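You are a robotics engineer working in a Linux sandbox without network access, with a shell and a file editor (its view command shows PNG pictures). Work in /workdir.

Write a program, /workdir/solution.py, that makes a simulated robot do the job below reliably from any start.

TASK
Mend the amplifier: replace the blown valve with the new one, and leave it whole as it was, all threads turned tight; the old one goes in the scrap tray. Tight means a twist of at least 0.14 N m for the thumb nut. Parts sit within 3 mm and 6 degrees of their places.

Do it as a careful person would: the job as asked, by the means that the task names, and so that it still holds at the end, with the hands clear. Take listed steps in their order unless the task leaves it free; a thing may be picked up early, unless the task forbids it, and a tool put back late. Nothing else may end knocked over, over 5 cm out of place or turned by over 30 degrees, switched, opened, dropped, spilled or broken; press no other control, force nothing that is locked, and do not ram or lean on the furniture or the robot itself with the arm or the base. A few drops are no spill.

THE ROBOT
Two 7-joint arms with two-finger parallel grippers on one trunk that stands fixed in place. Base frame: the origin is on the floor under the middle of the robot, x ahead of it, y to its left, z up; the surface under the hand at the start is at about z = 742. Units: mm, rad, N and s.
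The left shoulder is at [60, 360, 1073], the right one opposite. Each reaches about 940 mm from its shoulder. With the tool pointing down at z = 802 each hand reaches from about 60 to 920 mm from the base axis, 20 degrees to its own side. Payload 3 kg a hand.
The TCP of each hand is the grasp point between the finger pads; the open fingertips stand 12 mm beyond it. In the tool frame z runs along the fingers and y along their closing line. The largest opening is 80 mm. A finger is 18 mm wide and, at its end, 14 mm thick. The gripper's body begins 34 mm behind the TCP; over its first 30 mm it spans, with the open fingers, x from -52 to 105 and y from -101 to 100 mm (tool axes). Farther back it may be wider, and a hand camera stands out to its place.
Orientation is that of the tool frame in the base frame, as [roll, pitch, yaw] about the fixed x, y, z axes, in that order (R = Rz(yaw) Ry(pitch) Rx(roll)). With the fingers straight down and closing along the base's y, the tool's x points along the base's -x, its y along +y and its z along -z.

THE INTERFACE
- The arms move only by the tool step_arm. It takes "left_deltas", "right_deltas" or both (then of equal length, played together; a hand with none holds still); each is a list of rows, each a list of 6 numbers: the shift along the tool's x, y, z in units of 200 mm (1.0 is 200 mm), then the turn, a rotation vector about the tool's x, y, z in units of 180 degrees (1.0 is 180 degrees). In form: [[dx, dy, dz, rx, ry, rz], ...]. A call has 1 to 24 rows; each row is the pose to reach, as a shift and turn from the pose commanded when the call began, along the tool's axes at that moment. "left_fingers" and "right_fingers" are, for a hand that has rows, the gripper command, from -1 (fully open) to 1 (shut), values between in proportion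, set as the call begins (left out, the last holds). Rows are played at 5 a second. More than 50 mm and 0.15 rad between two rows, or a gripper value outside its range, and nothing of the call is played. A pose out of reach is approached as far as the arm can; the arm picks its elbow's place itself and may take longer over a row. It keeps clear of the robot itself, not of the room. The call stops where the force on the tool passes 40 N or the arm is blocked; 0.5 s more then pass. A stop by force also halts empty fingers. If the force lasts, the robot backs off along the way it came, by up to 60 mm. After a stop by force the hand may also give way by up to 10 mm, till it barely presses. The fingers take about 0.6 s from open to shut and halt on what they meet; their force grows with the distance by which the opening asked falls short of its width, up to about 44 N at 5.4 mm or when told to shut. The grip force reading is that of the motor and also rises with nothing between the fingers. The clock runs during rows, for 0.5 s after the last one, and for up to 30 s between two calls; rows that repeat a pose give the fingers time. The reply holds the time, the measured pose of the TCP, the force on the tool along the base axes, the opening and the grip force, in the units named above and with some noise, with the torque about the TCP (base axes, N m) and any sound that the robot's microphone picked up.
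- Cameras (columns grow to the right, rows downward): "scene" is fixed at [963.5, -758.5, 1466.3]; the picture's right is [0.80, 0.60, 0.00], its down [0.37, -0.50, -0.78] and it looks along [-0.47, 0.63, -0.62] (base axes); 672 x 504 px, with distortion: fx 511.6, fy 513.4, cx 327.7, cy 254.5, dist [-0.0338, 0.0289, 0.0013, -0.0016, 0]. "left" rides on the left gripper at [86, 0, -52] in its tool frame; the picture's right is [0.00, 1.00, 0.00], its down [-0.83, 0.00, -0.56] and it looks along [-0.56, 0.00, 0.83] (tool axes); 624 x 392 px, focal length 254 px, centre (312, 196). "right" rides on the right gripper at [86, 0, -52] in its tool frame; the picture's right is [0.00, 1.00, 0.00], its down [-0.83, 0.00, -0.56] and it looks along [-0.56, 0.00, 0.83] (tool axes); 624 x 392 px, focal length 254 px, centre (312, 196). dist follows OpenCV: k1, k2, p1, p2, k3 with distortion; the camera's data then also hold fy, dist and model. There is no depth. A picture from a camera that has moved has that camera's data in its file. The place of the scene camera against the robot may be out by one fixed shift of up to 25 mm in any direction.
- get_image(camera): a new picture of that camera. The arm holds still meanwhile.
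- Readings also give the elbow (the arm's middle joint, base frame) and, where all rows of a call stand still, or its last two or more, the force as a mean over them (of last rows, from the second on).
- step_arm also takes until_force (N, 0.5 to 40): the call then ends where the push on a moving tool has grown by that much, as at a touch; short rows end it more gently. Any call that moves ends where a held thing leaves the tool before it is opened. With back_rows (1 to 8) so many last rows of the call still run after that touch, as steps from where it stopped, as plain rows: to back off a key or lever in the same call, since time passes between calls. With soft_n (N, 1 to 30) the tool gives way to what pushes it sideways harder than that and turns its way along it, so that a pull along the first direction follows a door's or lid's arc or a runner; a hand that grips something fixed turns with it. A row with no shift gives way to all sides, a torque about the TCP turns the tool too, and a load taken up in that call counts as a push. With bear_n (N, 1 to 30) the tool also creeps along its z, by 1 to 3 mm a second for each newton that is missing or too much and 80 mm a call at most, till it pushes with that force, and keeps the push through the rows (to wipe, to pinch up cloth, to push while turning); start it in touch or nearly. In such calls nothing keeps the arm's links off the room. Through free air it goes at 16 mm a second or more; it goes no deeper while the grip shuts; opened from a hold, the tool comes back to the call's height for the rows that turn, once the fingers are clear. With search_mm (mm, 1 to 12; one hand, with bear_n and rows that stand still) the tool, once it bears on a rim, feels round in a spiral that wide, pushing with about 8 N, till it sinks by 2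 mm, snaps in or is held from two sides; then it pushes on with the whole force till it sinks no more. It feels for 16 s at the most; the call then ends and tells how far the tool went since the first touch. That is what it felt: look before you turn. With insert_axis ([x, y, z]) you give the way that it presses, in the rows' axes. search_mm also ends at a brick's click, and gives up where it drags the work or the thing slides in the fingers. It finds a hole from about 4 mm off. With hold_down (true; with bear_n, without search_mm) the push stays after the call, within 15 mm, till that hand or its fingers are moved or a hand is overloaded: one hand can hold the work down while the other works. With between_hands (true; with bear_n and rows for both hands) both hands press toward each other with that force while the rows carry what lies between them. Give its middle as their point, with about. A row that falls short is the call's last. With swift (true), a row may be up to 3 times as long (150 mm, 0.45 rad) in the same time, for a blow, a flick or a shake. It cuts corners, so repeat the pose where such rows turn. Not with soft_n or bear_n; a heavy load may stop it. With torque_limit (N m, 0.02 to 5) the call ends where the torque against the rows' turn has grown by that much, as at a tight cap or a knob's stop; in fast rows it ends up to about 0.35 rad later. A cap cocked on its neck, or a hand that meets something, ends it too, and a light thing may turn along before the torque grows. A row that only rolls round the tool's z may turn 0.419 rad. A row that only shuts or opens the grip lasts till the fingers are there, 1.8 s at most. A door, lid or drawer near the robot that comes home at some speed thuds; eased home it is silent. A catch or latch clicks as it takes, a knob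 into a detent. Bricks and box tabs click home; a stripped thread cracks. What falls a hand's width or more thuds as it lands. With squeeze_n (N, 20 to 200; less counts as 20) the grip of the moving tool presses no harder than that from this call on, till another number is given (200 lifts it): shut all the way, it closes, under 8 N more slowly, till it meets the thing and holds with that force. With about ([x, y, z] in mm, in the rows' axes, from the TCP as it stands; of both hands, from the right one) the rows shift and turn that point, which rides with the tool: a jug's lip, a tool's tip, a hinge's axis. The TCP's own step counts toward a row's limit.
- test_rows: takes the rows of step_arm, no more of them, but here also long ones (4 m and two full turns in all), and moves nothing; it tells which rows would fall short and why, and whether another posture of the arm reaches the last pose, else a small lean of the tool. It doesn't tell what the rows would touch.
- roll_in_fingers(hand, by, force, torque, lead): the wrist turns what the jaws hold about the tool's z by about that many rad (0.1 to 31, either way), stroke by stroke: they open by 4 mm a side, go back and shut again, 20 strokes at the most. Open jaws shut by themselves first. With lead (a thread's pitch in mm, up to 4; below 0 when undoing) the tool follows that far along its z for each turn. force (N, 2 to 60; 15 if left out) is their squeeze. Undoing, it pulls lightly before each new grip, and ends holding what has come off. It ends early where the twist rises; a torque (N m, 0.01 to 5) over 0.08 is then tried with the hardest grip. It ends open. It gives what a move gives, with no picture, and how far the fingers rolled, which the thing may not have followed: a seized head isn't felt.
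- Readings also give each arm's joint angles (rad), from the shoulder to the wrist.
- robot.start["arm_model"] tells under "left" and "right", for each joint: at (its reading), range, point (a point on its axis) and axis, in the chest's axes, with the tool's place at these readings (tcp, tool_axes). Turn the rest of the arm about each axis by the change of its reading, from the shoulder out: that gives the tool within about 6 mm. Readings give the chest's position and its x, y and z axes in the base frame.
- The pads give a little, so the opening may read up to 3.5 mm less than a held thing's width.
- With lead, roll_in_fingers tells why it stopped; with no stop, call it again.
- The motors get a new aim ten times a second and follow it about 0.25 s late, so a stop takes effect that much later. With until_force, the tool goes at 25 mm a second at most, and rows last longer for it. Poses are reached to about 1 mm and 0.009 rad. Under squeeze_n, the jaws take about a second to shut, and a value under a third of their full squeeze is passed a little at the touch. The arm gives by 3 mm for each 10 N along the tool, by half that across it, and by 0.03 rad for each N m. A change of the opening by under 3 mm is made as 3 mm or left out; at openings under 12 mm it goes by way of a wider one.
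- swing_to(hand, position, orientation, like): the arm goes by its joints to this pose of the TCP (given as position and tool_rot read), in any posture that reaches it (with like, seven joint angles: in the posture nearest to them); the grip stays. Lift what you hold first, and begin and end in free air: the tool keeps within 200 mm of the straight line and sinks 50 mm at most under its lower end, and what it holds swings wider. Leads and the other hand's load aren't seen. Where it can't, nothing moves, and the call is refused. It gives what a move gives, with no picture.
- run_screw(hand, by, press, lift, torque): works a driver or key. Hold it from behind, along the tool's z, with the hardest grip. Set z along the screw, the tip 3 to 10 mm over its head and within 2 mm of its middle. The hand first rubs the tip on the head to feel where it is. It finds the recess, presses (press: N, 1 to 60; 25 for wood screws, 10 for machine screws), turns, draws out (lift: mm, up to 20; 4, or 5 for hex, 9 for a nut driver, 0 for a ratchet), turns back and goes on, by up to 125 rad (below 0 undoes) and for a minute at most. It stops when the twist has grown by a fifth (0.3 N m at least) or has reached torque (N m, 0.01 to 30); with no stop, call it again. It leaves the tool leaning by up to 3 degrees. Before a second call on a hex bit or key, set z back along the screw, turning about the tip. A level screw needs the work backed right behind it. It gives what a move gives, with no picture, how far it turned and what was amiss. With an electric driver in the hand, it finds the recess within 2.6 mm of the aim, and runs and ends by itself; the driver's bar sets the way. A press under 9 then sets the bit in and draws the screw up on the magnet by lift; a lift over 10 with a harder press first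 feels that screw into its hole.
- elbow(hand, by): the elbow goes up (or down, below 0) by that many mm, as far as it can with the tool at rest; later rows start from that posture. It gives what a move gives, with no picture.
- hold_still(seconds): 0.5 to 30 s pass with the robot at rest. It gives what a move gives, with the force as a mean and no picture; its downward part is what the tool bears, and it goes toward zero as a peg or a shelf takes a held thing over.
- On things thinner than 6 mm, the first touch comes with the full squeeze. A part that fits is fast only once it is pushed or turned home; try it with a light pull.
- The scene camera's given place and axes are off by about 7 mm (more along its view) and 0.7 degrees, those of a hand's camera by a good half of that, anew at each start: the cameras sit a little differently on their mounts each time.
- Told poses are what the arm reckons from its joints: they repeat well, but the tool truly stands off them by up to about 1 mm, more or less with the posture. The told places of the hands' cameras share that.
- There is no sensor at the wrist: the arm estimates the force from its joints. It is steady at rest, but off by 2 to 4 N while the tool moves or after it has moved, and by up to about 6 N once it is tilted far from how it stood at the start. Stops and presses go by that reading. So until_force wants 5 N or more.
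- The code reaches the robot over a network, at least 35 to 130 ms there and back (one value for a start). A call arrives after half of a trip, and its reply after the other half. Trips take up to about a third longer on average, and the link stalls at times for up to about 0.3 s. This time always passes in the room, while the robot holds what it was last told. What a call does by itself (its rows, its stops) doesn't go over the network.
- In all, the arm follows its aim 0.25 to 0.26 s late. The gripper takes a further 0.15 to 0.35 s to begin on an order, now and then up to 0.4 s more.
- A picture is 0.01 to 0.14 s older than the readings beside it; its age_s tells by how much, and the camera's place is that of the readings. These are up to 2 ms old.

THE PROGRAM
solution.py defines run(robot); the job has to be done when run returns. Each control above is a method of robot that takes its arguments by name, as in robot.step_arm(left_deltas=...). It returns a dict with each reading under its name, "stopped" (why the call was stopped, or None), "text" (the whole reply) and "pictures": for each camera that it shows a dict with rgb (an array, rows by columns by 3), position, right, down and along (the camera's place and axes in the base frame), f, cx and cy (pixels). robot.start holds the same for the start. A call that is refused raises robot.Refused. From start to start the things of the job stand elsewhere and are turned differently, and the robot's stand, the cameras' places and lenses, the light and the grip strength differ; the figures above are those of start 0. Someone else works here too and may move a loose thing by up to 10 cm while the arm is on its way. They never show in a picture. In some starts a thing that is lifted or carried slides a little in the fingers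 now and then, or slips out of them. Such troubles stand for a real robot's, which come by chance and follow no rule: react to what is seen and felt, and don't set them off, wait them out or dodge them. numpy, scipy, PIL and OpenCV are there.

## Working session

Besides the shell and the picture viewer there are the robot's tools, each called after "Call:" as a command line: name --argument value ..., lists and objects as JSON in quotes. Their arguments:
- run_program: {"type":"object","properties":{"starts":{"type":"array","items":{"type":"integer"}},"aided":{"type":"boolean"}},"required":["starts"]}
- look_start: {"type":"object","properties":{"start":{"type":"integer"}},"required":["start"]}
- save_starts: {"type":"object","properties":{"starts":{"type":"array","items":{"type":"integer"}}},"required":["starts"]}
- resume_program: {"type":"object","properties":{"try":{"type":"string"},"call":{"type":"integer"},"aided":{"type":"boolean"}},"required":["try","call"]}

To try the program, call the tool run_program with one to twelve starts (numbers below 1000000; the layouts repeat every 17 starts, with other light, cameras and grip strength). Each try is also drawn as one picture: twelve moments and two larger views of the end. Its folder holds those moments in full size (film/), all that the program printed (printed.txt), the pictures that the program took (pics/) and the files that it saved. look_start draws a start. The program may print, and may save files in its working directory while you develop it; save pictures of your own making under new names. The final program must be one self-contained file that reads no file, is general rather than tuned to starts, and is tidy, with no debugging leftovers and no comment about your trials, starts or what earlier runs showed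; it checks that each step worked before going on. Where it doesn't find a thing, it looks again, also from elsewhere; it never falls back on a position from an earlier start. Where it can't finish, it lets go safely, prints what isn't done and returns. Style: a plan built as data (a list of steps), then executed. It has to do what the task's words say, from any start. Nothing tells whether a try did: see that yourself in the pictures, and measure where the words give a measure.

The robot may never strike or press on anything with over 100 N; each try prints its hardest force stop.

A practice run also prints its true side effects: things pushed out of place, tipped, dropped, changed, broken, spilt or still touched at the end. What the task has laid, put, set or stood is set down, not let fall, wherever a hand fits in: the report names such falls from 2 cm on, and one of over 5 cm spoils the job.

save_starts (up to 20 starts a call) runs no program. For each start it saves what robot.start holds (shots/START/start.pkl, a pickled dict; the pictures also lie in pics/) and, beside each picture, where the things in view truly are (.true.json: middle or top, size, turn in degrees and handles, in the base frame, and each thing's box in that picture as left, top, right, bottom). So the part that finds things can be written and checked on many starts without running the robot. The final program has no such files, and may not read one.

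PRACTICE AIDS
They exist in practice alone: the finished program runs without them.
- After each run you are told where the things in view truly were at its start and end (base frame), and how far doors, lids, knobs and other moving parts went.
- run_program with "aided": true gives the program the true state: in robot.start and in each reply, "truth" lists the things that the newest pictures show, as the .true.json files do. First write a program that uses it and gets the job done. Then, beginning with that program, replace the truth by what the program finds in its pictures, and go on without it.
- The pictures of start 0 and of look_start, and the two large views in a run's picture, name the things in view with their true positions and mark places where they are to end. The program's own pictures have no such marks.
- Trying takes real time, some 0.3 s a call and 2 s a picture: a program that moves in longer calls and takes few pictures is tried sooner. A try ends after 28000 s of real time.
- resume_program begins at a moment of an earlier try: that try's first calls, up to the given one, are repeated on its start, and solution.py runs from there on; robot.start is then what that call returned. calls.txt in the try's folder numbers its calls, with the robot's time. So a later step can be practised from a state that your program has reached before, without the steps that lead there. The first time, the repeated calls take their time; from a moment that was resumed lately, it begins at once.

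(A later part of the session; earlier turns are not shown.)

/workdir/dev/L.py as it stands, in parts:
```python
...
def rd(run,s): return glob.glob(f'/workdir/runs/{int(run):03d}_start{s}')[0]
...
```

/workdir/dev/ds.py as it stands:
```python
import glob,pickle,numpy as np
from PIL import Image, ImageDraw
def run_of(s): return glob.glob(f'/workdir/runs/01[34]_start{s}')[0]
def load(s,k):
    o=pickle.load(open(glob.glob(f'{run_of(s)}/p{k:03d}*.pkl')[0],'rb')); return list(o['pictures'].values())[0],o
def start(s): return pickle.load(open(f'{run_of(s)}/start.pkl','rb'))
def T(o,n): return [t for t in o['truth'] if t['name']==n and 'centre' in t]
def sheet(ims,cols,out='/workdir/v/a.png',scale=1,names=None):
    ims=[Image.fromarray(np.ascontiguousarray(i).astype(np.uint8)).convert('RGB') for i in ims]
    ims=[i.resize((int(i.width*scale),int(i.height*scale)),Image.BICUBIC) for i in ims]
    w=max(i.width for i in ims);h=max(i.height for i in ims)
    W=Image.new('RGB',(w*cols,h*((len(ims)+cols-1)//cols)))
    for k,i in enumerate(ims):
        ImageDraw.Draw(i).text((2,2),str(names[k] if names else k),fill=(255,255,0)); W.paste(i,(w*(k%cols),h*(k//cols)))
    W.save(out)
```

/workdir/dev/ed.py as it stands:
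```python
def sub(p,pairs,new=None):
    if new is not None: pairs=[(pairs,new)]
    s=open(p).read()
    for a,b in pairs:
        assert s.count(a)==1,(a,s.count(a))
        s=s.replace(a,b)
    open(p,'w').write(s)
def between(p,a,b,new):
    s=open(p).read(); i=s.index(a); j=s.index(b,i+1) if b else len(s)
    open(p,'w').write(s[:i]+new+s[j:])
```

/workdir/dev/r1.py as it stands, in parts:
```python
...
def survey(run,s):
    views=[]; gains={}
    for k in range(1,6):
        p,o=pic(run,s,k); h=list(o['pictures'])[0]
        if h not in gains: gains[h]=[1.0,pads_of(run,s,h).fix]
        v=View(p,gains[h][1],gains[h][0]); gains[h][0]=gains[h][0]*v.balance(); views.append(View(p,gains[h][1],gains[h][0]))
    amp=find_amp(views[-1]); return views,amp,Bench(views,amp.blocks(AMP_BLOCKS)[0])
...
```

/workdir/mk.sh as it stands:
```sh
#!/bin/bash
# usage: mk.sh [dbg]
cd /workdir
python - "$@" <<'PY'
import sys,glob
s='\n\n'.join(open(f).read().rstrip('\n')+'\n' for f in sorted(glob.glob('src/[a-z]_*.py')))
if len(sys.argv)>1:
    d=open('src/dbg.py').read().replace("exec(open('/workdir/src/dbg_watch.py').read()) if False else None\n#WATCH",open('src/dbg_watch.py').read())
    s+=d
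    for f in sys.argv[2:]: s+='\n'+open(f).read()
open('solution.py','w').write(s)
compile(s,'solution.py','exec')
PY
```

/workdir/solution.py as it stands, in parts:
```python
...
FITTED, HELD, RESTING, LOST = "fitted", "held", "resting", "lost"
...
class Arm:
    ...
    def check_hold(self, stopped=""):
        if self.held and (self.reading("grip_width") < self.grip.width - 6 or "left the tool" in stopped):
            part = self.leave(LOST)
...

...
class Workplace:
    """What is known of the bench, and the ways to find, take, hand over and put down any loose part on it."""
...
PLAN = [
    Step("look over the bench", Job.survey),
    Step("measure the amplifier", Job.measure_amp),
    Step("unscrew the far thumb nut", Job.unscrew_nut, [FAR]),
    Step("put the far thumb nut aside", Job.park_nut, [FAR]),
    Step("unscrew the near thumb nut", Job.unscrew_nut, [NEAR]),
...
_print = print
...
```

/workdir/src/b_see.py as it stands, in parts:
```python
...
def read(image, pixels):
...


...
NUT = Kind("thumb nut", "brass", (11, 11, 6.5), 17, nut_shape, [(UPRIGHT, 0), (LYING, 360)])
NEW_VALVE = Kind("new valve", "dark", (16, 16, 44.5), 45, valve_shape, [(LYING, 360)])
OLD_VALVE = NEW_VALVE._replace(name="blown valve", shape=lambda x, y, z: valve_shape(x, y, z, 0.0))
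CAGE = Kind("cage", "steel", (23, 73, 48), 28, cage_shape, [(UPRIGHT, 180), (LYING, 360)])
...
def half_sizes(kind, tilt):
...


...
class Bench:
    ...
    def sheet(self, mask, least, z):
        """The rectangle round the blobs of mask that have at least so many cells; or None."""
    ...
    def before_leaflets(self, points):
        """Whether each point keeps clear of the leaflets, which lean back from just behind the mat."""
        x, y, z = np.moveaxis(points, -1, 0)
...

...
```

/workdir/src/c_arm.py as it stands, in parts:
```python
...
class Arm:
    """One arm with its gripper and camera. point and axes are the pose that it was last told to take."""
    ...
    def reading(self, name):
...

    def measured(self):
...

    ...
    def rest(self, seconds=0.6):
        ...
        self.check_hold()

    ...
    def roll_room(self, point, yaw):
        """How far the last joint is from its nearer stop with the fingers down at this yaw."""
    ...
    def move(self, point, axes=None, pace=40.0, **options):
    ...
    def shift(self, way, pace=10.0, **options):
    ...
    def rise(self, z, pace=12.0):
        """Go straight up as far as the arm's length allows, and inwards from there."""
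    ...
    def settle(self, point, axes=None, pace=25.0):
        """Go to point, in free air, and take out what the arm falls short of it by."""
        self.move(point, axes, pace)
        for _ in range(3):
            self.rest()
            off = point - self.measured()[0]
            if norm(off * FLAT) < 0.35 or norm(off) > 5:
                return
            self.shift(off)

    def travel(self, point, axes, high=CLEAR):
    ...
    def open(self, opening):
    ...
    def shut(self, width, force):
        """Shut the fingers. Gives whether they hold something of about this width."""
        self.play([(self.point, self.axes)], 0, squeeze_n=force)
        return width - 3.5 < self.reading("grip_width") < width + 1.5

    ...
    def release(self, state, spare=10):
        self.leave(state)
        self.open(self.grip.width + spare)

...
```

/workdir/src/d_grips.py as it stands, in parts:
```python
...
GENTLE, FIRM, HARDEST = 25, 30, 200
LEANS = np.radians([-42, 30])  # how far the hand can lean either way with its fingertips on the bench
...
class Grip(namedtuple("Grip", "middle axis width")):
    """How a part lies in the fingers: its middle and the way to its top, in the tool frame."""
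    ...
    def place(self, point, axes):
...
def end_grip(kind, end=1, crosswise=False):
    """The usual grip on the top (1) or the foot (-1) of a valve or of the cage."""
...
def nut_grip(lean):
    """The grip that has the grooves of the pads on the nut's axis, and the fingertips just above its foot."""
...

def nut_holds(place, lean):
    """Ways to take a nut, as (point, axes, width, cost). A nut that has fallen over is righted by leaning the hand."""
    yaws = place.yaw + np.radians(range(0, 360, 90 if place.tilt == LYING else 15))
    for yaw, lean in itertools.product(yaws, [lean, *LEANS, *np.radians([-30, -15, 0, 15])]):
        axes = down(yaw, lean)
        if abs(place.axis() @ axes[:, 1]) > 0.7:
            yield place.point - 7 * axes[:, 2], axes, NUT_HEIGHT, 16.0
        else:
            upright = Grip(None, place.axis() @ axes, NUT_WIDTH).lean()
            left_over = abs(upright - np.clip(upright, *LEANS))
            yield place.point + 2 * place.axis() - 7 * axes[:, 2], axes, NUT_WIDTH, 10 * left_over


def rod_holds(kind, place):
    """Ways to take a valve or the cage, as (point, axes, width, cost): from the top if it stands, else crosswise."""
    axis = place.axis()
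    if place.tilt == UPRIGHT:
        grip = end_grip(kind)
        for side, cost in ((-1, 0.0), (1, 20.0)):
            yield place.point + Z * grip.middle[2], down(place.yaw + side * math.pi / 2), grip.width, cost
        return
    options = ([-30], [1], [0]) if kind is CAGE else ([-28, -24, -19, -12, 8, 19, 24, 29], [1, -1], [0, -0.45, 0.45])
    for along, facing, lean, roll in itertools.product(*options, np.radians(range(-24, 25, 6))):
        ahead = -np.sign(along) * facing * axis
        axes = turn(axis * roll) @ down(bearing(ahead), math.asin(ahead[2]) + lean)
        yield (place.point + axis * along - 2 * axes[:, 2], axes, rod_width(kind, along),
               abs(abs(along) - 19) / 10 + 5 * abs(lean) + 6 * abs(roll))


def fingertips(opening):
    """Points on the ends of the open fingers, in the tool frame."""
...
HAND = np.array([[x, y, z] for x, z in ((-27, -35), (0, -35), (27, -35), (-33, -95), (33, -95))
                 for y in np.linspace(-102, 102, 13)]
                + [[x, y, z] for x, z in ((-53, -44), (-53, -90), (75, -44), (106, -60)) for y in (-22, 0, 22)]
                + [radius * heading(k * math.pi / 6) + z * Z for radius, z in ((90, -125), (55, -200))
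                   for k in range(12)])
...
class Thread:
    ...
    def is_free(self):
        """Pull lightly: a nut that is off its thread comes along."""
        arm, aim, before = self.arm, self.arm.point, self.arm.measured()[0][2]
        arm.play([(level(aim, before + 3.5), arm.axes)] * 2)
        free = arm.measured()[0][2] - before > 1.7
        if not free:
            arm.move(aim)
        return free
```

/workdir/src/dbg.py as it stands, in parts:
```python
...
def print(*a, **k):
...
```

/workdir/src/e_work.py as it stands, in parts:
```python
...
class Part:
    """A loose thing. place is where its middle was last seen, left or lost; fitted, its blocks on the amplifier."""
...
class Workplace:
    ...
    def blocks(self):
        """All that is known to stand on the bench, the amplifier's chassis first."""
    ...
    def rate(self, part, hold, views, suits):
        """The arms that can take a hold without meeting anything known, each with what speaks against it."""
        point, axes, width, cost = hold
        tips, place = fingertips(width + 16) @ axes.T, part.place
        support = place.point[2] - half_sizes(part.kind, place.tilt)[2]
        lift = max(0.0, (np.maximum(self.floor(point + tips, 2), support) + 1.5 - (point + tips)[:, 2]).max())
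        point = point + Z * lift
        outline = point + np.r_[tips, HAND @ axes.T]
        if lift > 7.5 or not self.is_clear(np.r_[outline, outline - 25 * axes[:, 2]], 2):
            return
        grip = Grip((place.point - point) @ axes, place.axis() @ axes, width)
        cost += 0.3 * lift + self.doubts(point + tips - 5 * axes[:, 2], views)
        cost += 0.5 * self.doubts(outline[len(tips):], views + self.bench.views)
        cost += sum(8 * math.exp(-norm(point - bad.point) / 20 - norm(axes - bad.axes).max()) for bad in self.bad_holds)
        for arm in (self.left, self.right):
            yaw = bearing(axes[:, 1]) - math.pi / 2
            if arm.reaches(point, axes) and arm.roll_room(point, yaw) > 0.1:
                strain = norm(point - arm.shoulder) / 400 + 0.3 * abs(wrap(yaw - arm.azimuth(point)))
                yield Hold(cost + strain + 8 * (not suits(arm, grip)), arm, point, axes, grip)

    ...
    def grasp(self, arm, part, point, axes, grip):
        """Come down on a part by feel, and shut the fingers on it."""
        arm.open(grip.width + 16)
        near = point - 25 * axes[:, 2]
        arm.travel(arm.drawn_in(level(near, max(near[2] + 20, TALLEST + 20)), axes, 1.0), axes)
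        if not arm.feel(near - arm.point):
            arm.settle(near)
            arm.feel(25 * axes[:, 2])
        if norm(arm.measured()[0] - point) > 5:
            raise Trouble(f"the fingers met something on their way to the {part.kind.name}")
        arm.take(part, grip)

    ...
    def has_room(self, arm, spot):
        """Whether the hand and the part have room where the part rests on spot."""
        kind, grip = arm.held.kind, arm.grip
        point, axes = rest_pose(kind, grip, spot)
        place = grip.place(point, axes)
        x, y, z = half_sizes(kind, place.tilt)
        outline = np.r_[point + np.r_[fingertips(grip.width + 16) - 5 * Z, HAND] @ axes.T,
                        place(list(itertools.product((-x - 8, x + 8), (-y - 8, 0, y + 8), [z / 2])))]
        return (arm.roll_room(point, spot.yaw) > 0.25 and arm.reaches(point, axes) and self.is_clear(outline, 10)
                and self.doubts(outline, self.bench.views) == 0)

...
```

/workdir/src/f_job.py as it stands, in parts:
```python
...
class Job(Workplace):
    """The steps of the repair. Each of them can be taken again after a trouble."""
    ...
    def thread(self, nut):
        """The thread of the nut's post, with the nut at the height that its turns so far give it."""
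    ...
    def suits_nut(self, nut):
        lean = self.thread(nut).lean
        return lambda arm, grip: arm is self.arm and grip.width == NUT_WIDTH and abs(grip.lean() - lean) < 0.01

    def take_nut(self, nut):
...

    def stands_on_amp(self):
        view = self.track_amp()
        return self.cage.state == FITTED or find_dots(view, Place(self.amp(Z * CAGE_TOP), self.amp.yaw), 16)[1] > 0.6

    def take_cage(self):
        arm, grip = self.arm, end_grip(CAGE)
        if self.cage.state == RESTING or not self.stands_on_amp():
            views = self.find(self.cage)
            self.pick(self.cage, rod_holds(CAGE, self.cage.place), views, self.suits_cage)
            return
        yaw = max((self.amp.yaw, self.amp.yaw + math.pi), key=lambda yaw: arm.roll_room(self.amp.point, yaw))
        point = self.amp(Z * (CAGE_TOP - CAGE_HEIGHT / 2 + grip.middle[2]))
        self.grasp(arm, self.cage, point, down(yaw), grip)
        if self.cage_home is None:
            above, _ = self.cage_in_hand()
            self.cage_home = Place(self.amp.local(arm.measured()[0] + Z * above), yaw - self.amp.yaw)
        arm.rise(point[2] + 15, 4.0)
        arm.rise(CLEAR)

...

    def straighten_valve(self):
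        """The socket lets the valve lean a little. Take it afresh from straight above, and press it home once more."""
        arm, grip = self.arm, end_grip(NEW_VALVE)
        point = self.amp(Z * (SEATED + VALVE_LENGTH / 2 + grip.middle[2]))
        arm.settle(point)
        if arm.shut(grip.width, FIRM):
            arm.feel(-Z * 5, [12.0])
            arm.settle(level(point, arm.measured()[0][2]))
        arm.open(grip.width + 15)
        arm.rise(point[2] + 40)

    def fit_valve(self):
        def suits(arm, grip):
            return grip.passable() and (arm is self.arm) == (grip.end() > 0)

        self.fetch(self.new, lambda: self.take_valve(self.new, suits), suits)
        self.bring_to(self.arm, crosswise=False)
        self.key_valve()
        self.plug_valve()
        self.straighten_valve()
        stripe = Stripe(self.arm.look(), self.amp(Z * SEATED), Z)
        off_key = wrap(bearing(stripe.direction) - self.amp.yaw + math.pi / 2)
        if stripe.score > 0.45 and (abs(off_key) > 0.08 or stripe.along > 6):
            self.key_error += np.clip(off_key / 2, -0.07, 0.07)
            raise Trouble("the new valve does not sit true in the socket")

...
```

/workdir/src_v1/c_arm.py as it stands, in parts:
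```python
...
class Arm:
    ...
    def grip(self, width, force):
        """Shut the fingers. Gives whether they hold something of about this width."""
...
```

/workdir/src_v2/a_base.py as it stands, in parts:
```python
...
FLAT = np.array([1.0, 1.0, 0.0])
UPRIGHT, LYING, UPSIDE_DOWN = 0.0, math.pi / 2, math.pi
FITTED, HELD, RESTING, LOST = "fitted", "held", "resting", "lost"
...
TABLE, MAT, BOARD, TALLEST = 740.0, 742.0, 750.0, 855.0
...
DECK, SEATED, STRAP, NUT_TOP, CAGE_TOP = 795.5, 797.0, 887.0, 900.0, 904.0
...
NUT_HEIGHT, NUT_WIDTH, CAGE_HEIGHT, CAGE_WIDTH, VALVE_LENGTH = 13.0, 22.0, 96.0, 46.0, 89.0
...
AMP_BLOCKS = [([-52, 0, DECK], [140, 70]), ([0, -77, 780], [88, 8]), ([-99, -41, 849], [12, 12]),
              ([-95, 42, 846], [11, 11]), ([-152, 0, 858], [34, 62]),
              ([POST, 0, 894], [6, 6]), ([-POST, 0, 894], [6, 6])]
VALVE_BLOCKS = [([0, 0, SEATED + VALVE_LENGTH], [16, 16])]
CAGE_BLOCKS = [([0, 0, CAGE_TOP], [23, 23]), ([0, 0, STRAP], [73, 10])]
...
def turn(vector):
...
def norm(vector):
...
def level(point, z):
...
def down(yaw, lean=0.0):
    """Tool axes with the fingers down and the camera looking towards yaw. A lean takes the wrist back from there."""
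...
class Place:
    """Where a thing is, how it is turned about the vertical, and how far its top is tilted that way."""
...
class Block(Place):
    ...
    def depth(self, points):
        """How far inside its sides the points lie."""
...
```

```bash
cd /workdir
cat dev/r1.py; cat dev/L.py | head -60
```

```text
from L import *
def survey(run,s):
    views=[]; gains={}
    for k in range(1,6):
        p,o=pic(run,s,k); h=list(o['pictures'])[0]
        if h not in gains: gains[h]=[1.0,pads_of(run,s,h).fix]
        v=View(p,gains[h][1],gains[h][0]); gains[h][0]=gains[h][0]*v.balance(); views.append(View(p,gains[h][1],gains[h][0]))
    amp=find_amp(views[-1]); return views,amp,Bench(views,amp.blocks(AMP_BLOCKS)[0])
if __name__=='__main__':
    run,s=int(sys.argv[1]),int(sys.argv[2])
    views,amp,b=survey(run,s)
    pts=level(b.points,TABLE)
    ims=[]
    for v in views[2:]:
        im=v.sample(v.rgb,pts); t=v.sample(v.table,pts)
        o=im.copy(); o[t>0.5]=o[t>0.5]*0.6+[0,0,100]
        ims+= [im[::-1,::-1][:,80:400],o[::-1,::-1][:,80:400]]
    even,bare=b.room()
    ims+=[np.dstack([np.clip(x*5,0,255)]*3)[::-1,::-1][:,80:400] for x in (even,bare)]
    sheet(ims,4,scale=1.4)
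import glob,pickle,json,sys,os,re
for f in sorted(glob.glob('/workdir/src/[a-z]_*.py')): exec(compile(open(f).read(),f,'exec'))
from ds import sheet,T
from PIL import Image
np.set_printoptions(precision=2,suppress=True,linewidth=200)
def rd(run,s): return glob.glob(f'/workdir/runs/{int(run):03d}_start{s}')[0]
def pic(run,s,k):
    d=rd(run,s); o=pickle.load(open(f'{d}/m{k:03d}.pkl','rb')); (c,p),=o['pictures'].items()
    fs=sorted((f for f in glob.glob(d+'/pics/*.png') if not os.path.basename(f).startswith('000_')),key=lambda f:int(os.path.basename(f).split('_')[0]))
    p['rgb']=np.array(Image.open(fs[k-1]).convert('RGB')); assert c in fs[k-1]; return p,o
def npics(run,s): return len(glob.glob(rd(run,s)+'/m*.pkl'))
def show(items,cols=3,scale=.8,gam=.8):
    sheet([255*(pic(*i)[0]['rgb']/255.)**gam for i in items],cols,scale=scale,names=items)
if __name__=='__main__':
    show([tuple(int(x) for x in a.split(':')) for a in sys.argv[3:]],int(sys.argv[1]),float(sys.argv[2]))
def pads_of(run,s,h):
    d=rd(run,s); j=json.load(open(f'{d}/pics/000_{h}.json')); j={k:(np.array(v) if isinstance(v,list) else v) for k,v in j.items()}
    j['rgb']=np.array(Image.open(f'{d}/pics/000_{h}.png').convert('RGB'))
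    st=pickle.load(open(d+'/start.pkl','rb')) if os.path.exists(d+'/start.pkl') else __import__('ds').start(s)
    p=np.array(st[h+'_position']); R=Rotation.from_euler('xyz',st[h+'_tool_rot']).as_matrix()
    return __import__('types').SimpleNamespace(fix=fit_pads(dict(j,position=(j['position']-p)@R,right=j['right']@R,down=j['down']@R,along=j['along']@R)))
```

```bash
cd /workdir; python - <<'E'
import sys; sys.path.insert(0,'dev')
from ed import *
sub('src/d_grips.py','free = arm.measured()[0][2] - before > 1.7','free = arm.measured()[0][2] - before > 0.8')
sub('src/c_arm.py','''        """Go to point, in free air, and take out what the arm falls short of it by."""
        self.move(point, axes, pace)
        for _ in range(3):
            self.rest()
            off = point - self.measured()[0]
            if norm(off * FLAT) < 0.35 or norm(off) > 5:
                return
            self.shift(off)
''','''        """Go to point, in free air, and take out what the arm misses it by, as it does after it has given way."""
        self.move(point, axes, pace)
        for _ in range(3):
            self.rest()
            reached = self.measured()[0]
            if norm(point - reached) > 12:
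                return
            self.point = reached
            if norm((point - reached) * FLAT) < 0.35:
                return
            self.move(point, pace=10.0)
''')
E
cat > dev/cov.py <<'E'
from r1 import *
from multiprocessing import Pool
def job(run,s):
    views,amp,b=survey(run,s)
    st=pickle.load(open(rd(run,s)+'/start.pkl','rb'))
    j=Job.__new__(Job); j.bench,j.amp=b,amp; j.bad_holds=[]; j.bad_spots=[]
    for n in('left','right'):
        a=Arm.__new__(Arm); m=st['arm_model'][n]; a.name=n; a.side=1 if n=='left' else -1
        a.shoulder=np.array(st['chest position'])+np.array(m['point'][1])@np.array(st['chest axes']); a.roll_range=m['range'][6]; setattr(j,n,a)
    j.parts=[Part(CAGE,FITTED,CAGE_BLOCKS),Part(OLD_VALVE,FITTED,VALVE_BLOCKS)]
    j.doubts=lambda *a:0
    return j
def cell(a):
    x,y,tilt=a; rng=np.random.default_rng(int(x*1000+y+1e6))
    p=J.amp([x,y,0]); fl=J.amp.blocks(AMP_BLOCKS+VALVE_BLOCKS+CAGE_BLOCKS[:1])
    f=float(np.max([np.where(b.depth(p)>0,b.point[2],0) for b in fl]+[TABLE]))
    if f>DECK or any(b.depth(p)>-10 and b.point[2]>f+1 for b in fl) or not J.bench.before_leaflets(level(p,f+10)): return 0.5
    part=Part(NUT); part.place=Place(level(p,f+half_sizes(NUT,tilt)[2]),rng.uniform(0,6.28),tilt)
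    for h in nut_holds(part.place,0.0):
        for r in J.rate(part,h,[],lambda *a:True): return 1
    return 0
if __name__=='__main__':
    ims=[]
    for s in sys.argv[2:]:
        J=job(int(sys.argv[1]),int(s))
        xs,ys=np.arange(-220,201,10),np.arange(-160,161,10)
        for tilt in (UPRIGHT,LYING):
            with Pool(os.cpu_count()) as P: r=np.array(P.map(cell,[(x,y,tilt) for y in ys[::-1] for x in xs],16)).reshape(len(ys),-1)
            print(s,tilt,(r==1).sum()/(r!=.5).sum())
            im=np.where(r[...,None]==1,[0,160,0],np.where(r[...,None]==0,[220,0,0],[128,128,128])).astype(np.uint8)
            im=cv2.resize(im,None,fx=10,fy=10,interpolation=cv2.INTER_NEAREST)
            cv2.rectangle(im,(220-192+5,160-70+5),(220+88+5,160+70+5),(255,255,255),1); ims.append(im)
    sheet(ims,4,scale=1)
E
cd dev; nproc; time python cov.py 27 108 3 111 110
```

```text
2
108 0.0 0.4532304725168756
108 1.5707963267948966 0.36451301832208294
3 0.0 0.46722068328716526
3 1.5707963267948966 0.3564173591874423
111 0.0 0.41852286049237986
111 1.5707963267948966 0.33294255568581477
110 0.0 0.2843601895734597
110 1.5707963267948966 0.20853080568720378
real	2m14.003s
user	4m21.779s
sys	0m0.686s
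```

View /workdir/v/a.png

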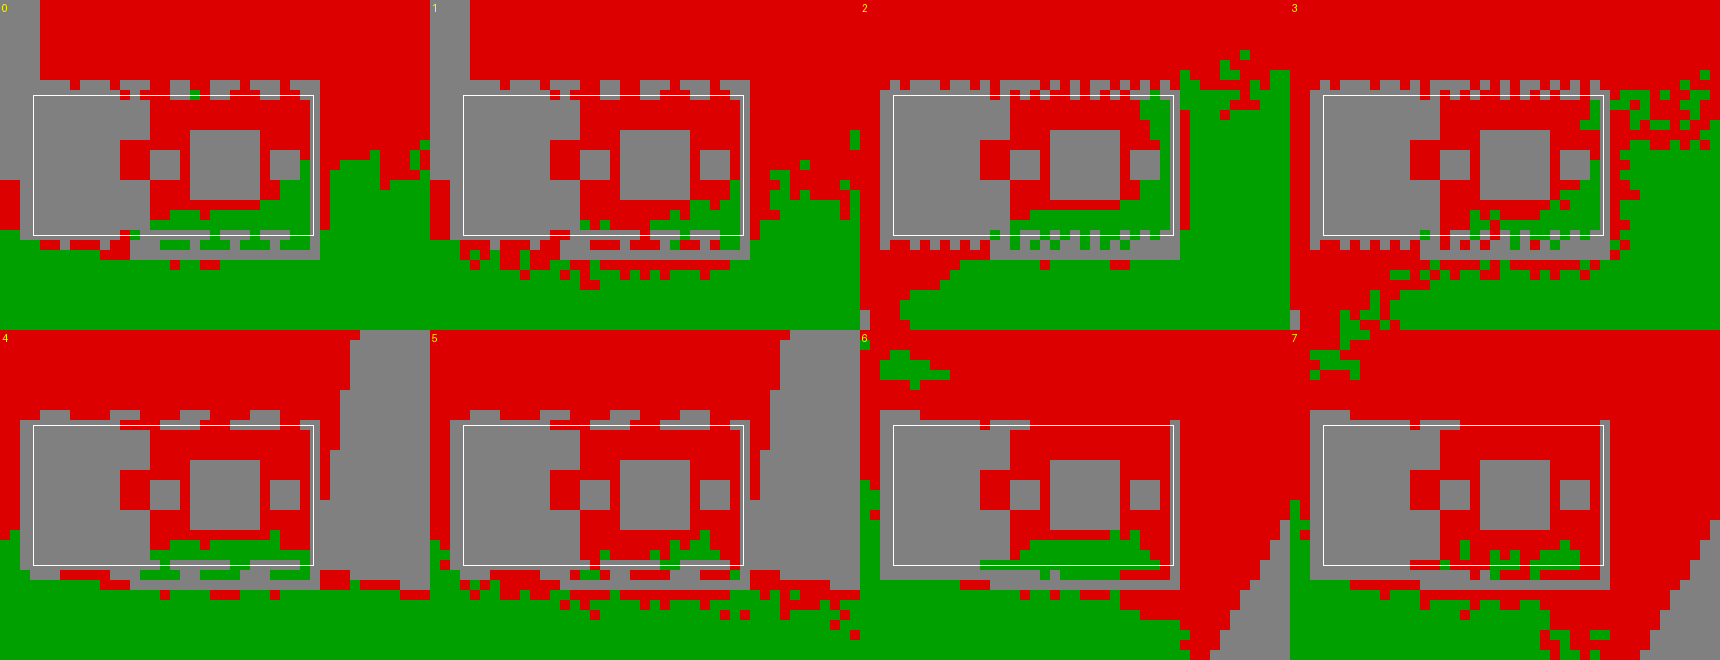

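```bash
cd /workdir; python - <<'E'
import sys; sys.path.insert(0,'dev')
from ed import *
between('src/d_grips.py','def nut_holds(','def rod_holds(','''def span(width):
    """The most that a part may measure between the fingers: a nut that is taken by its faces may lie askew."""
    return max(width, NUT_WIDTH)


def nut_holds(place, lean):
    """Ways to take a nut, as (point, axes, width, cost). A nut that has fallen over is righted by leaning the hand."""
    leans = [lean, *LEANS, *np.radians([-30, -15, 0, 15])]
    for more, lean, roll in itertools.product(np.radians(range(0, 360, 15)), leans, (0, -0.17, 0.17)):
        axes = down(place.yaw + more, lean) @ turn(X * roll)
        axis, point = place.axis() @ axes, place.point - 7 * axes[:, 2]
        if abs(axis[1]) > 0.2:
            yield point, axes, NUT_HEIGHT, 16 + 10 * abs(axis[1] * axis[0]) + 60 * abs(roll)
        else:
            upright = Grip(None, axis, NUT_WIDTH).lean()
            left_over = abs(upright - np.clip(upright, *LEANS))
            yield point + 2 * place.axis(), axes, NUT_WIDTH, 10 * left_over + 150 * abs(roll)


''')
sub('src/c_arm.py',[('return width - 3.5 < self.reading("grip_width") < width + 1.5','return width - 3.5 < self.reading("grip_width") < span(width) + 1.5'),
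('self.open(self.grip.width + spare)','self.open(span(self.grip.width) + spare)')])
sub('src/e_work.py',[('tips, place = fingertips(width + 16) @ axes.T, part.place','tips, place = fingertips(span(width) + 16) @ axes.T, part.place'),
('arm.open(grip.width + 16)','arm.open(span(grip.width) + 16)'),
('np.r_[fingertips(grip.width + 16) - 5 * Z, HAND]','np.r_[fingertips(span(grip.width) + 16) - 5 * Z, HAND]'),
('if lift > 7.5 or not','if lift > min(place.point[2] - support + 1, 12) or not')])
sub('src/f_job.py',[('''        lean = self.thread(nut).lean
        return lambda arm, grip: arm is self.arm and grip.width == NUT_WIDTH and abs(grip.lean() - lean) < 0.01
''','''        wanted = nut_grip(self.thread(nut).lean)
        return lambda arm, grip: arm is self.arm and norm(grip.axis - wanted.axis) < 0.01
'''),
('''        yaw = max((self.amp.yaw, self.amp.yaw + math.pi), key=lambda yaw: arm.roll_room(self.amp.point, yaw))
        point = self.amp(Z * (CAGE_TOP - CAGE_HEIGHT / 2 + grip.middle[2]))
''','''        point, yaw = self.amp(Z * (CAGE_TOP - CAGE_HEIGHT / 2 + grip.middle[2])), self.along_strap()
'''),
('''    def stands_on_amp(self):''','''    def along_strap(self):
        """The better of the two yaws of the hand that have its camera over the cage's strap."""
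        return max((self.amp.yaw, self.amp.yaw + math.pi), key=lambda yaw: self.arm.roll_room(self.amp.point, yaw))

    def stands_on_amp(self):''')])
between('src/f_job.py','    def straighten_valve','    def fit_valve','''    def straighten_valve(self):
        """The socket lets the valve lean a little. Set it upright by shutting the fingers on it from all four sides."""
        arm, grip = self.arm, end_grip(NEW_VALVE)
        point = self.amp(Z * (SEATED + VALVE_LENGTH / 2 + grip.middle[2]))
        for yaw in (self.along_strap(), self.amp.yaw + math.pi / 2):
            arm.settle(point, down(yaw))
            arm.shut(grip.width, FIRM)
            arm.open(grip.width + 15)
        arm.rise(point[2] + 40)

''')
E
cd dev; time python cov.py 27 108 111
```

```text
108 0.0 0.4889103182256509
108 1.5707963267948966 0.49083895853423337
111 0.0 0.43259085580304807
111 1.5707963267948966 0.4349355216881594
real	4m41.620s
user	9m8.761s
sys	0m0.530s
```

View /workdir/v/a.png

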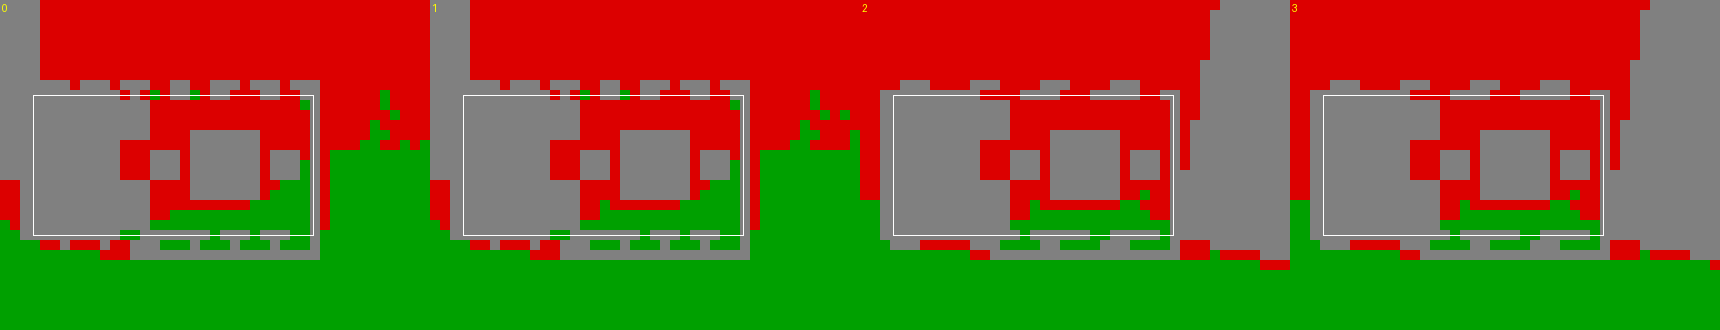

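```bash
cd /workdir; python - <<'E'
import glob,pickle,re
import numpy as np
for d in sorted(glob.glob('runs/02[4-7]_start*')):
    last={}; out=[]
    st=pickle.load(open(d+'/start.pkl','rb')) if glob.glob(d+'/start.pkl') else {}
    steps=[(int(m.group(2)),int(m.group(1))) for m in re.finditer(r'^(\d+) [a-z].*pic (\d+)',open(d+'/log.txt').read(),re.M)]
    for k,o in enumerate([st]+[pickle.load(open(f,'rb')) for f in sorted(glob.glob(d+'/m*.pkl'))]):
        ts=[t for t in o.get('truth',[]) if 'centre' in t]
        names=[t['name'] for t in ts]
        for t in ts:
            n=t['name']
            if n in('thumb nut','pickup ring','leaflet') or names.count(n)>1: continue
            c=np.array(t['centre'])
            if n in last and np.linalg.norm(c-last[n][0])>8 and abs(c[2]-last[n][0][2])<12 and c[2]<830: out.append((n,last[n][1],k,last[n][0].tolist(),c.tolist(),max([s for p,s in steps if p<k],default=0)))
            last[n]=(c,k)
    if out: print(d,out)
E
```

```text
runs/025_start11 [('new valve', 24, 25, [474.0, -418.0, 765.0], [604.0, -405.0, 757.0], 8)]
runs/026_start15 [('finger guard', 40, 41, [566.0, 429.0, 755.0], [566.0, 418.0, 755.0], 11)]
runs/026_start3 [('new valve', 24, 25, [416.0, -618.0, 762.0], [474.0, -508.0, 765.0], 8)]
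runs/026_start8 [('new valve', 27, 28, [489.0, -305.0, 765.0], [497.0, -304.0, 766.0], 8)]
runs/027_start104 [('blown valve', 24, 25, [582.0, -532.0, 767.0], [587.0, -516.0, 766.0], 8)]
runs/027_start111 [('blown valve', 24, 25, [450.0, -652.0, 767.0], [443.0, -645.0, 767.0], 8)]
runs/027_start114 [('blown valve', 24, 25, [577.0, -543.0, 767.0], [583.0, -559.0, 767.0], 8)]
runs/027_start3 [('new valve', 24, 25, [416.0, -618.0, 762.0], [475.0, -506.0, 765.0], 8)]
```

```bash
cd /workdir; for s in 106 118; do sed -n '/^8 fit/,/^9 put/p' runs/027_start$s/log.txt | cut -c1-230; done
```

```text
8 fit the new valve (call 332, pic 21, t 584.9) q2 -0.175 -0.613
    [342 p24] sightings: new valve ((<[ 435.6 -192.7  766. ] 332.0 t90>, 0.84), (<[308.9 118.4 756. ] 282.0 t90>, 0.73), (<[368.8  34.3 756. ] 96.0 t90>, 0.73))
    [342 p24] sightings: new valve ((<[ 434.9 -195.6  766. ] 328.0 t90>, 0.87), (<[764.2  29.3 811.5] 346.0 t90>, 0.73), (<[770.1  26.8 811.5] 2.0 t90>, 0.69))
    [342 p24] sightings: new valve ((<[ 432.2 -187.   766. ] 328.0 t90>, 0.80))
    [356 p27] fit_loose: new valve (<[ 431.3 -193.8  766. ] 330.0 t90>, 0.85) floor 750.0 truth [([432.0, -194.0, 765.0], 53.0, 92)]
    [356 p27] examine: new valve guess <[ 434.9 -195.6  766. ] 328.0 t90> -> <[ 431.3 -193.8  765.7] 330.0 t92>
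    [357] grasp right new valve at [ 415.  -184.3  768.4] yaw -30 z-axis [  -3.    2. -100.] middle [-19.   0.   2.] lean 90 w 32.0 cost (1.54)
    [366 p27] take: r [ 414.7 -184.7  768.3] d[-0.3 -0.4 -0.1] F[-0.6, -1.0, 0.0] w30.2/28.0
    [391 p27] take: l [ 500.2   27.  1029.8] d[ 1.8 -0.6  0.9] F[0.7, 5.3, 2.0] w27.8/28.6
    [395 p28] __init__: <stripe sc 0.76 ang -18 aside 0.2 along -0.4> off_key -10.1 truth [([500.0, 1.0, 1029.0], -177.0, 89)]
    [395 p28] stripe_in: roll 15.8
    [401 p29] follow: <[800.3 113.5   0. ] -79.5> cage [([665.0, 359.0, 788.0], 0.0, 0)] nuts [([620.0, 180.0, 746.0], -95.0, 0), ([657.0, 35.0, 746.0], -116.0, 0)] new [([802.0, 114.0, 975.0], -95.0, 1)]
    [401 p29] __init__: <stripe sc 1.33 ang -17 aside -0.4 along -0.8> off_key -14.9 truth [([802.0, 114.0, 975.0], -95.0, 1)]
    [401 p29] stripe_in: roll 14.9
    [406 p29] feel: touched l [800.9 112.6 876.5] d[2.2 0.5 0. ] F[0.9, 0.6, 0.0] w27.8/28.6
      [407] heard: snap
    [407 p29] feel: touched l [800.3 112.8 868.1] d[ 2.3  0.4 -0.2] F[0.9, 1.5, 3.0] w27.8/28.1
    before [([800.0, 114.0, 842.0], -80.0, 0)] l [799.9 114.2 867.4] d[ 1.3  1.2 -0.5] F[0.3, 2.6, 1.9] w38.6/0.1 [[784.0, 164.0, 817.0]]
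    [428 p31] __init__: <stripe sc 0.94 ang -16 aside 0.1 along 0.4> off_key -0.4 truth [([801.0, 114.0, 842.0], -80.0, 0)]
9 put the cage back (call 428, pic 31, t 730.9) q2 0.033 -0.36
8 fit the new valve (call 372, pic 21, t 647.0) q2 -0.367 -0.696
    [382 p24] sightings: new valve ((<[437.1 -84.8 766. ] 156.0 t90>, 0.84), (<[414.4  81.8 756. ] 88.0 t90>, 0.75), (<[355.6 171.2 756. ] 288.0 t90>, 0.72))
    [382 p24] sightings: new valve ((<[438.9 -82.9 766. ] 158.0 t90>, 0.87), (<[ 270.2 -537.2  756. ] 84.0 t90>, 0.56), (<[ 252.  -119.9  756. ] 214.0 t90>, 0.55))
    [382 p24] sightings: new valve ((<[ 254.9 -452.5  756. ] 178.0 t90>, 0.62), (<[ 441.7 -104.2  766. ] 166.0 t90>, 0.58), (<[ 273.7 -343.2  756. ] 274.0 t90>, 0.50))
    [396 p27] fit_loose: new valve (<[439.  -84.2 766. ] 158.0 t90>, 0.83) floor 750.0 truth [([438.0, -83.0, 765.0], -119.0, 92)]
    [396 p27] examine: new valve guess <[438.9 -82.9 766. ] 158.0 t90> -> <[439.  -84.2 765.7] 158.0 t92>
    [399] grasp left new valve at [421.3 -77.1 766.9] yaw -22 z-axis [   4.   -1. -100.] middle [-19.  -0.   2.] lean -90 w 29.0 cost (1.76)
    [409 p27] take: l [420.6 -76.7 766.8] d[0.3 1.7 0.4] F[-0.1, -0.6, -1.4] w27.6/24.0
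    [434 p27] take: r [ 499.8  -27.6 1029.4] d[ 0.  -0.9 -0.6] F[-0.8, 0.5, 2.2] w30.6/28.3
    [456 p27] take: l [ 499.5   26.9 1029.5] d[1.1 1.2 0.6] F[2.6, 0.6, 1.1] w27.7/28.2
    [460 p28] __init__: <stripe sc 1.01 ang -18 aside -0.0 along 2.6> off_key -46.3 truth [([501.0, 1.0, 1028.0], -175.0, 89)]
    [460 p28] stripe_in: roll 16.6
    [467 p29] follow: <[857.4 278.2   0. ] -43.6> cage [([668.0, -19.0, 790.0], -62.0, 0)] nuts [([613.0, 272.0, 746.0], -56.0, 0), ([666.0, 226.0, 746.0], 39.0, 0)] new [([848.0, 283.0, 974.0], -59.0, 1)]
    [467 p29] __init__: <stripe sc 0.99 ang -16 aside -1.5 along 3.2> off_key -15.5 truth [([848.0, 283.0, 974.0], -59.0, 1)]
    [467 p29] stripe_in: roll 15.5
      [468] ELBOW left [381.1, 316.8, 1112.0] [0.213, 1.208, -0.314, 0.621, 0.3, 1.342, 1.107] [859.5, 279.5, 892.6]
    [472 p29] feel: touched l [859.  277.7 879.9] d[1.  2.3 0. ] F[0.3, -0.4, -0.4] w27.7/28.2
      [473] heard: snap
    [473 p29] feel: touched l [857.8 276.4 866.5] d[ 1.1  0.8 -0.1] F[-1.2, -2.3, 0.3] w27.7/23.5
    before [([859.0, 278.0, 842.0], -43.0, 2)] l [858.7 277.7 866.8] d[-0.6 -1.   0.3] F[0.8, -0.4, -0.5] w38.8/0.0 [[816.0, 308.0, 817.0]]
      [494] ELBOW left [380.1, 312.0, 1114.0] [0.225, 1.201, -0.305, 0.7, 0.3, 1.271, 1.103] [858.2, 278.3, 868.5]
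    [501 p31] __init__: <stripe sc 0.81 ang -14 aside -0.1 along 2.6> off_key 0.8 truth [([858.0, 279.0, 842.0], -43.0, 2)]
9 put the cage back (call 501, pic 31, t 842.3) q2 -0.311 -0.166
```

```bash
cd /workdir; python - <<'E'
import glob,json
r={}
for s in range(17):
    for f in sorted(glob.glob(f'shots/{s}/**/*.true.json',recursive=True)):
        j=json.load(open(f)); j=j if isinstance(j,list) else j.get('things',j.get('truth'))
        for t in j:
            if t['name']=='valve amplifier': r[s]=t['centre'][:2]
print(r)
open('dev/layouts.txt','w').write(repr([r[s] for s in range(17)]))
E
cat > dev/h0.py <<'E'
# harness: drop a part after so many mm of its way, or lie about where a thing is
LAYOUTS = @LAYOUTS@
SCEN = @SCEN@
HS = dict(scen=None, way=0.0, takes={}, armed=False)
_hold = Arm.hold
def hold(arm, part, grip):
    name = part.kind.name; first = part.state != HELD
    _hold(arm, part, grip)
    if first:
        n = HS['takes'][name] = HS['takes'].get(name, 0) + 1
        sc = HS['scen']; HS['armed'] = sc[0] == 'drop' and sc[1] == name and sc[2] == n; HS['way'] = 0.0
Arm.hold = hold
_play = Arm.play
def play(arm, poses, opening=None, **options):
    if HS['armed'] and arm.held and not options:
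        last = arm.point
        for k, (p, _) in enumerate(poses):
            HS['way'] += norm(p - last); last = p
            if HS['way'] >= HS['scen'][3]:
                HS['armed'] = False; part, arm.held = arm.held, None
                _play(arm, poses[:k + 1]); print(f'    [{SPY.calls}] DROP', HS['scen'], st(arm))
                _play(arm, poses[k:k + 4], arm.grip.width + 10)
                arm.rise(arm.point[2] + (30 if part.kind is not NUT else 10)); arm.shut(0, 30); arm.held = part
                arm.grip = arm.grip._replace(width=99.0) if arm.reading('grip_width') > 5 else arm.grip
                arm.check_hold()
    return _play(arm, poses, opening, **options)
Arm.play = play
_find = Workplace.find
def find(job, part, *a):
    views = _find(job, part, *a); sc = HS['scen']
    if sc[0] == 'lie' and sc[1] == part.kind.name:
        n = HS['takes']['find'] = HS['takes'].get('find', 0) + 1
        if n == sc[2]:
            part.place = Place(part.place.point + [*sc[3], 0], part.place.yaw, part.place.tilt); print('    LIE', sc)
    return views
Workplace.find = find
_run2 = run
def run(robot):
    c = next(t['centre'] for t in robot.start['truth'] if t['name'] == 'valve amplifier')
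    lay = int(np.argmin(norm(np.array(LAYOUTS) - c[:2])))
    HS['scen'] = SCEN.get(lay, ('none', None, None, None, 15)); print('SCEN', lay, HS['scen']); _print(HS['scen'])
    del PLAN[HS['scen'][4]:]
    _run2(robot)
E
cat > dev/mkh.sh <<'E'
#!/bin/bash
# mkh.sh 'python dict of scenarios'
cd /workdir
python - "$1" <<'PY'
import sys
open('/tmp/h.py','w').write(open('dev/h0.py').read().replace('@LAYOUTS@',open('dev/layouts.txt').read()).replace('@SCEN@',sys.argv[1]))
PY
./mk.sh dbg /tmp/h.py
E
chmod +x dev/mkh.sh
dev/mkh.sh "{1:('drop','cage',1,30,10),2:('drop','cage',1,70,10),3:('drop','cage',1,180,10),5:('drop','cage',2,25,10),6:('drop','blown valve',1,20,9),7:('drop','blown valve',1,55,9),9:('drop','blown valve',1,130,9),10:('lie','scrap tray',1,(60,60),9),11:('lie','new valve',1,(-50,60),9),12:('drop','thumb nut',1,8,7),13:('drop','thumb nut',1,45,7),14:('drop','new valve',1,90,9)}"; grep -n "_straighten\|def straighten" solution.py
```

```text
{0: [765.0, 165.0], 1: [756.0, 161.0], 2: [754.0, 33.0], 3: [793.0, 145.0], 4: [785.0, 164.0], 5: [747.0, 50.0], 6: [760.0, 212.0], 7: [786.0, -107.0], 8: [779.0, 173.0], 9: [777.0, -51.0], 10: [740.0, 276.0], 11: [718.0, -27.0], 12: [716.0, -4.0], 13: [770.0, -71.0], 14: [747.0, -21.0], 15: [722.0, 250.0], 16: [815.0, 308.0]}
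1717:    def straighten_valve(self):
1901:_straighten = Job.straighten_valve
1902:def straighten(j):
1904:    _straighten(j)
```

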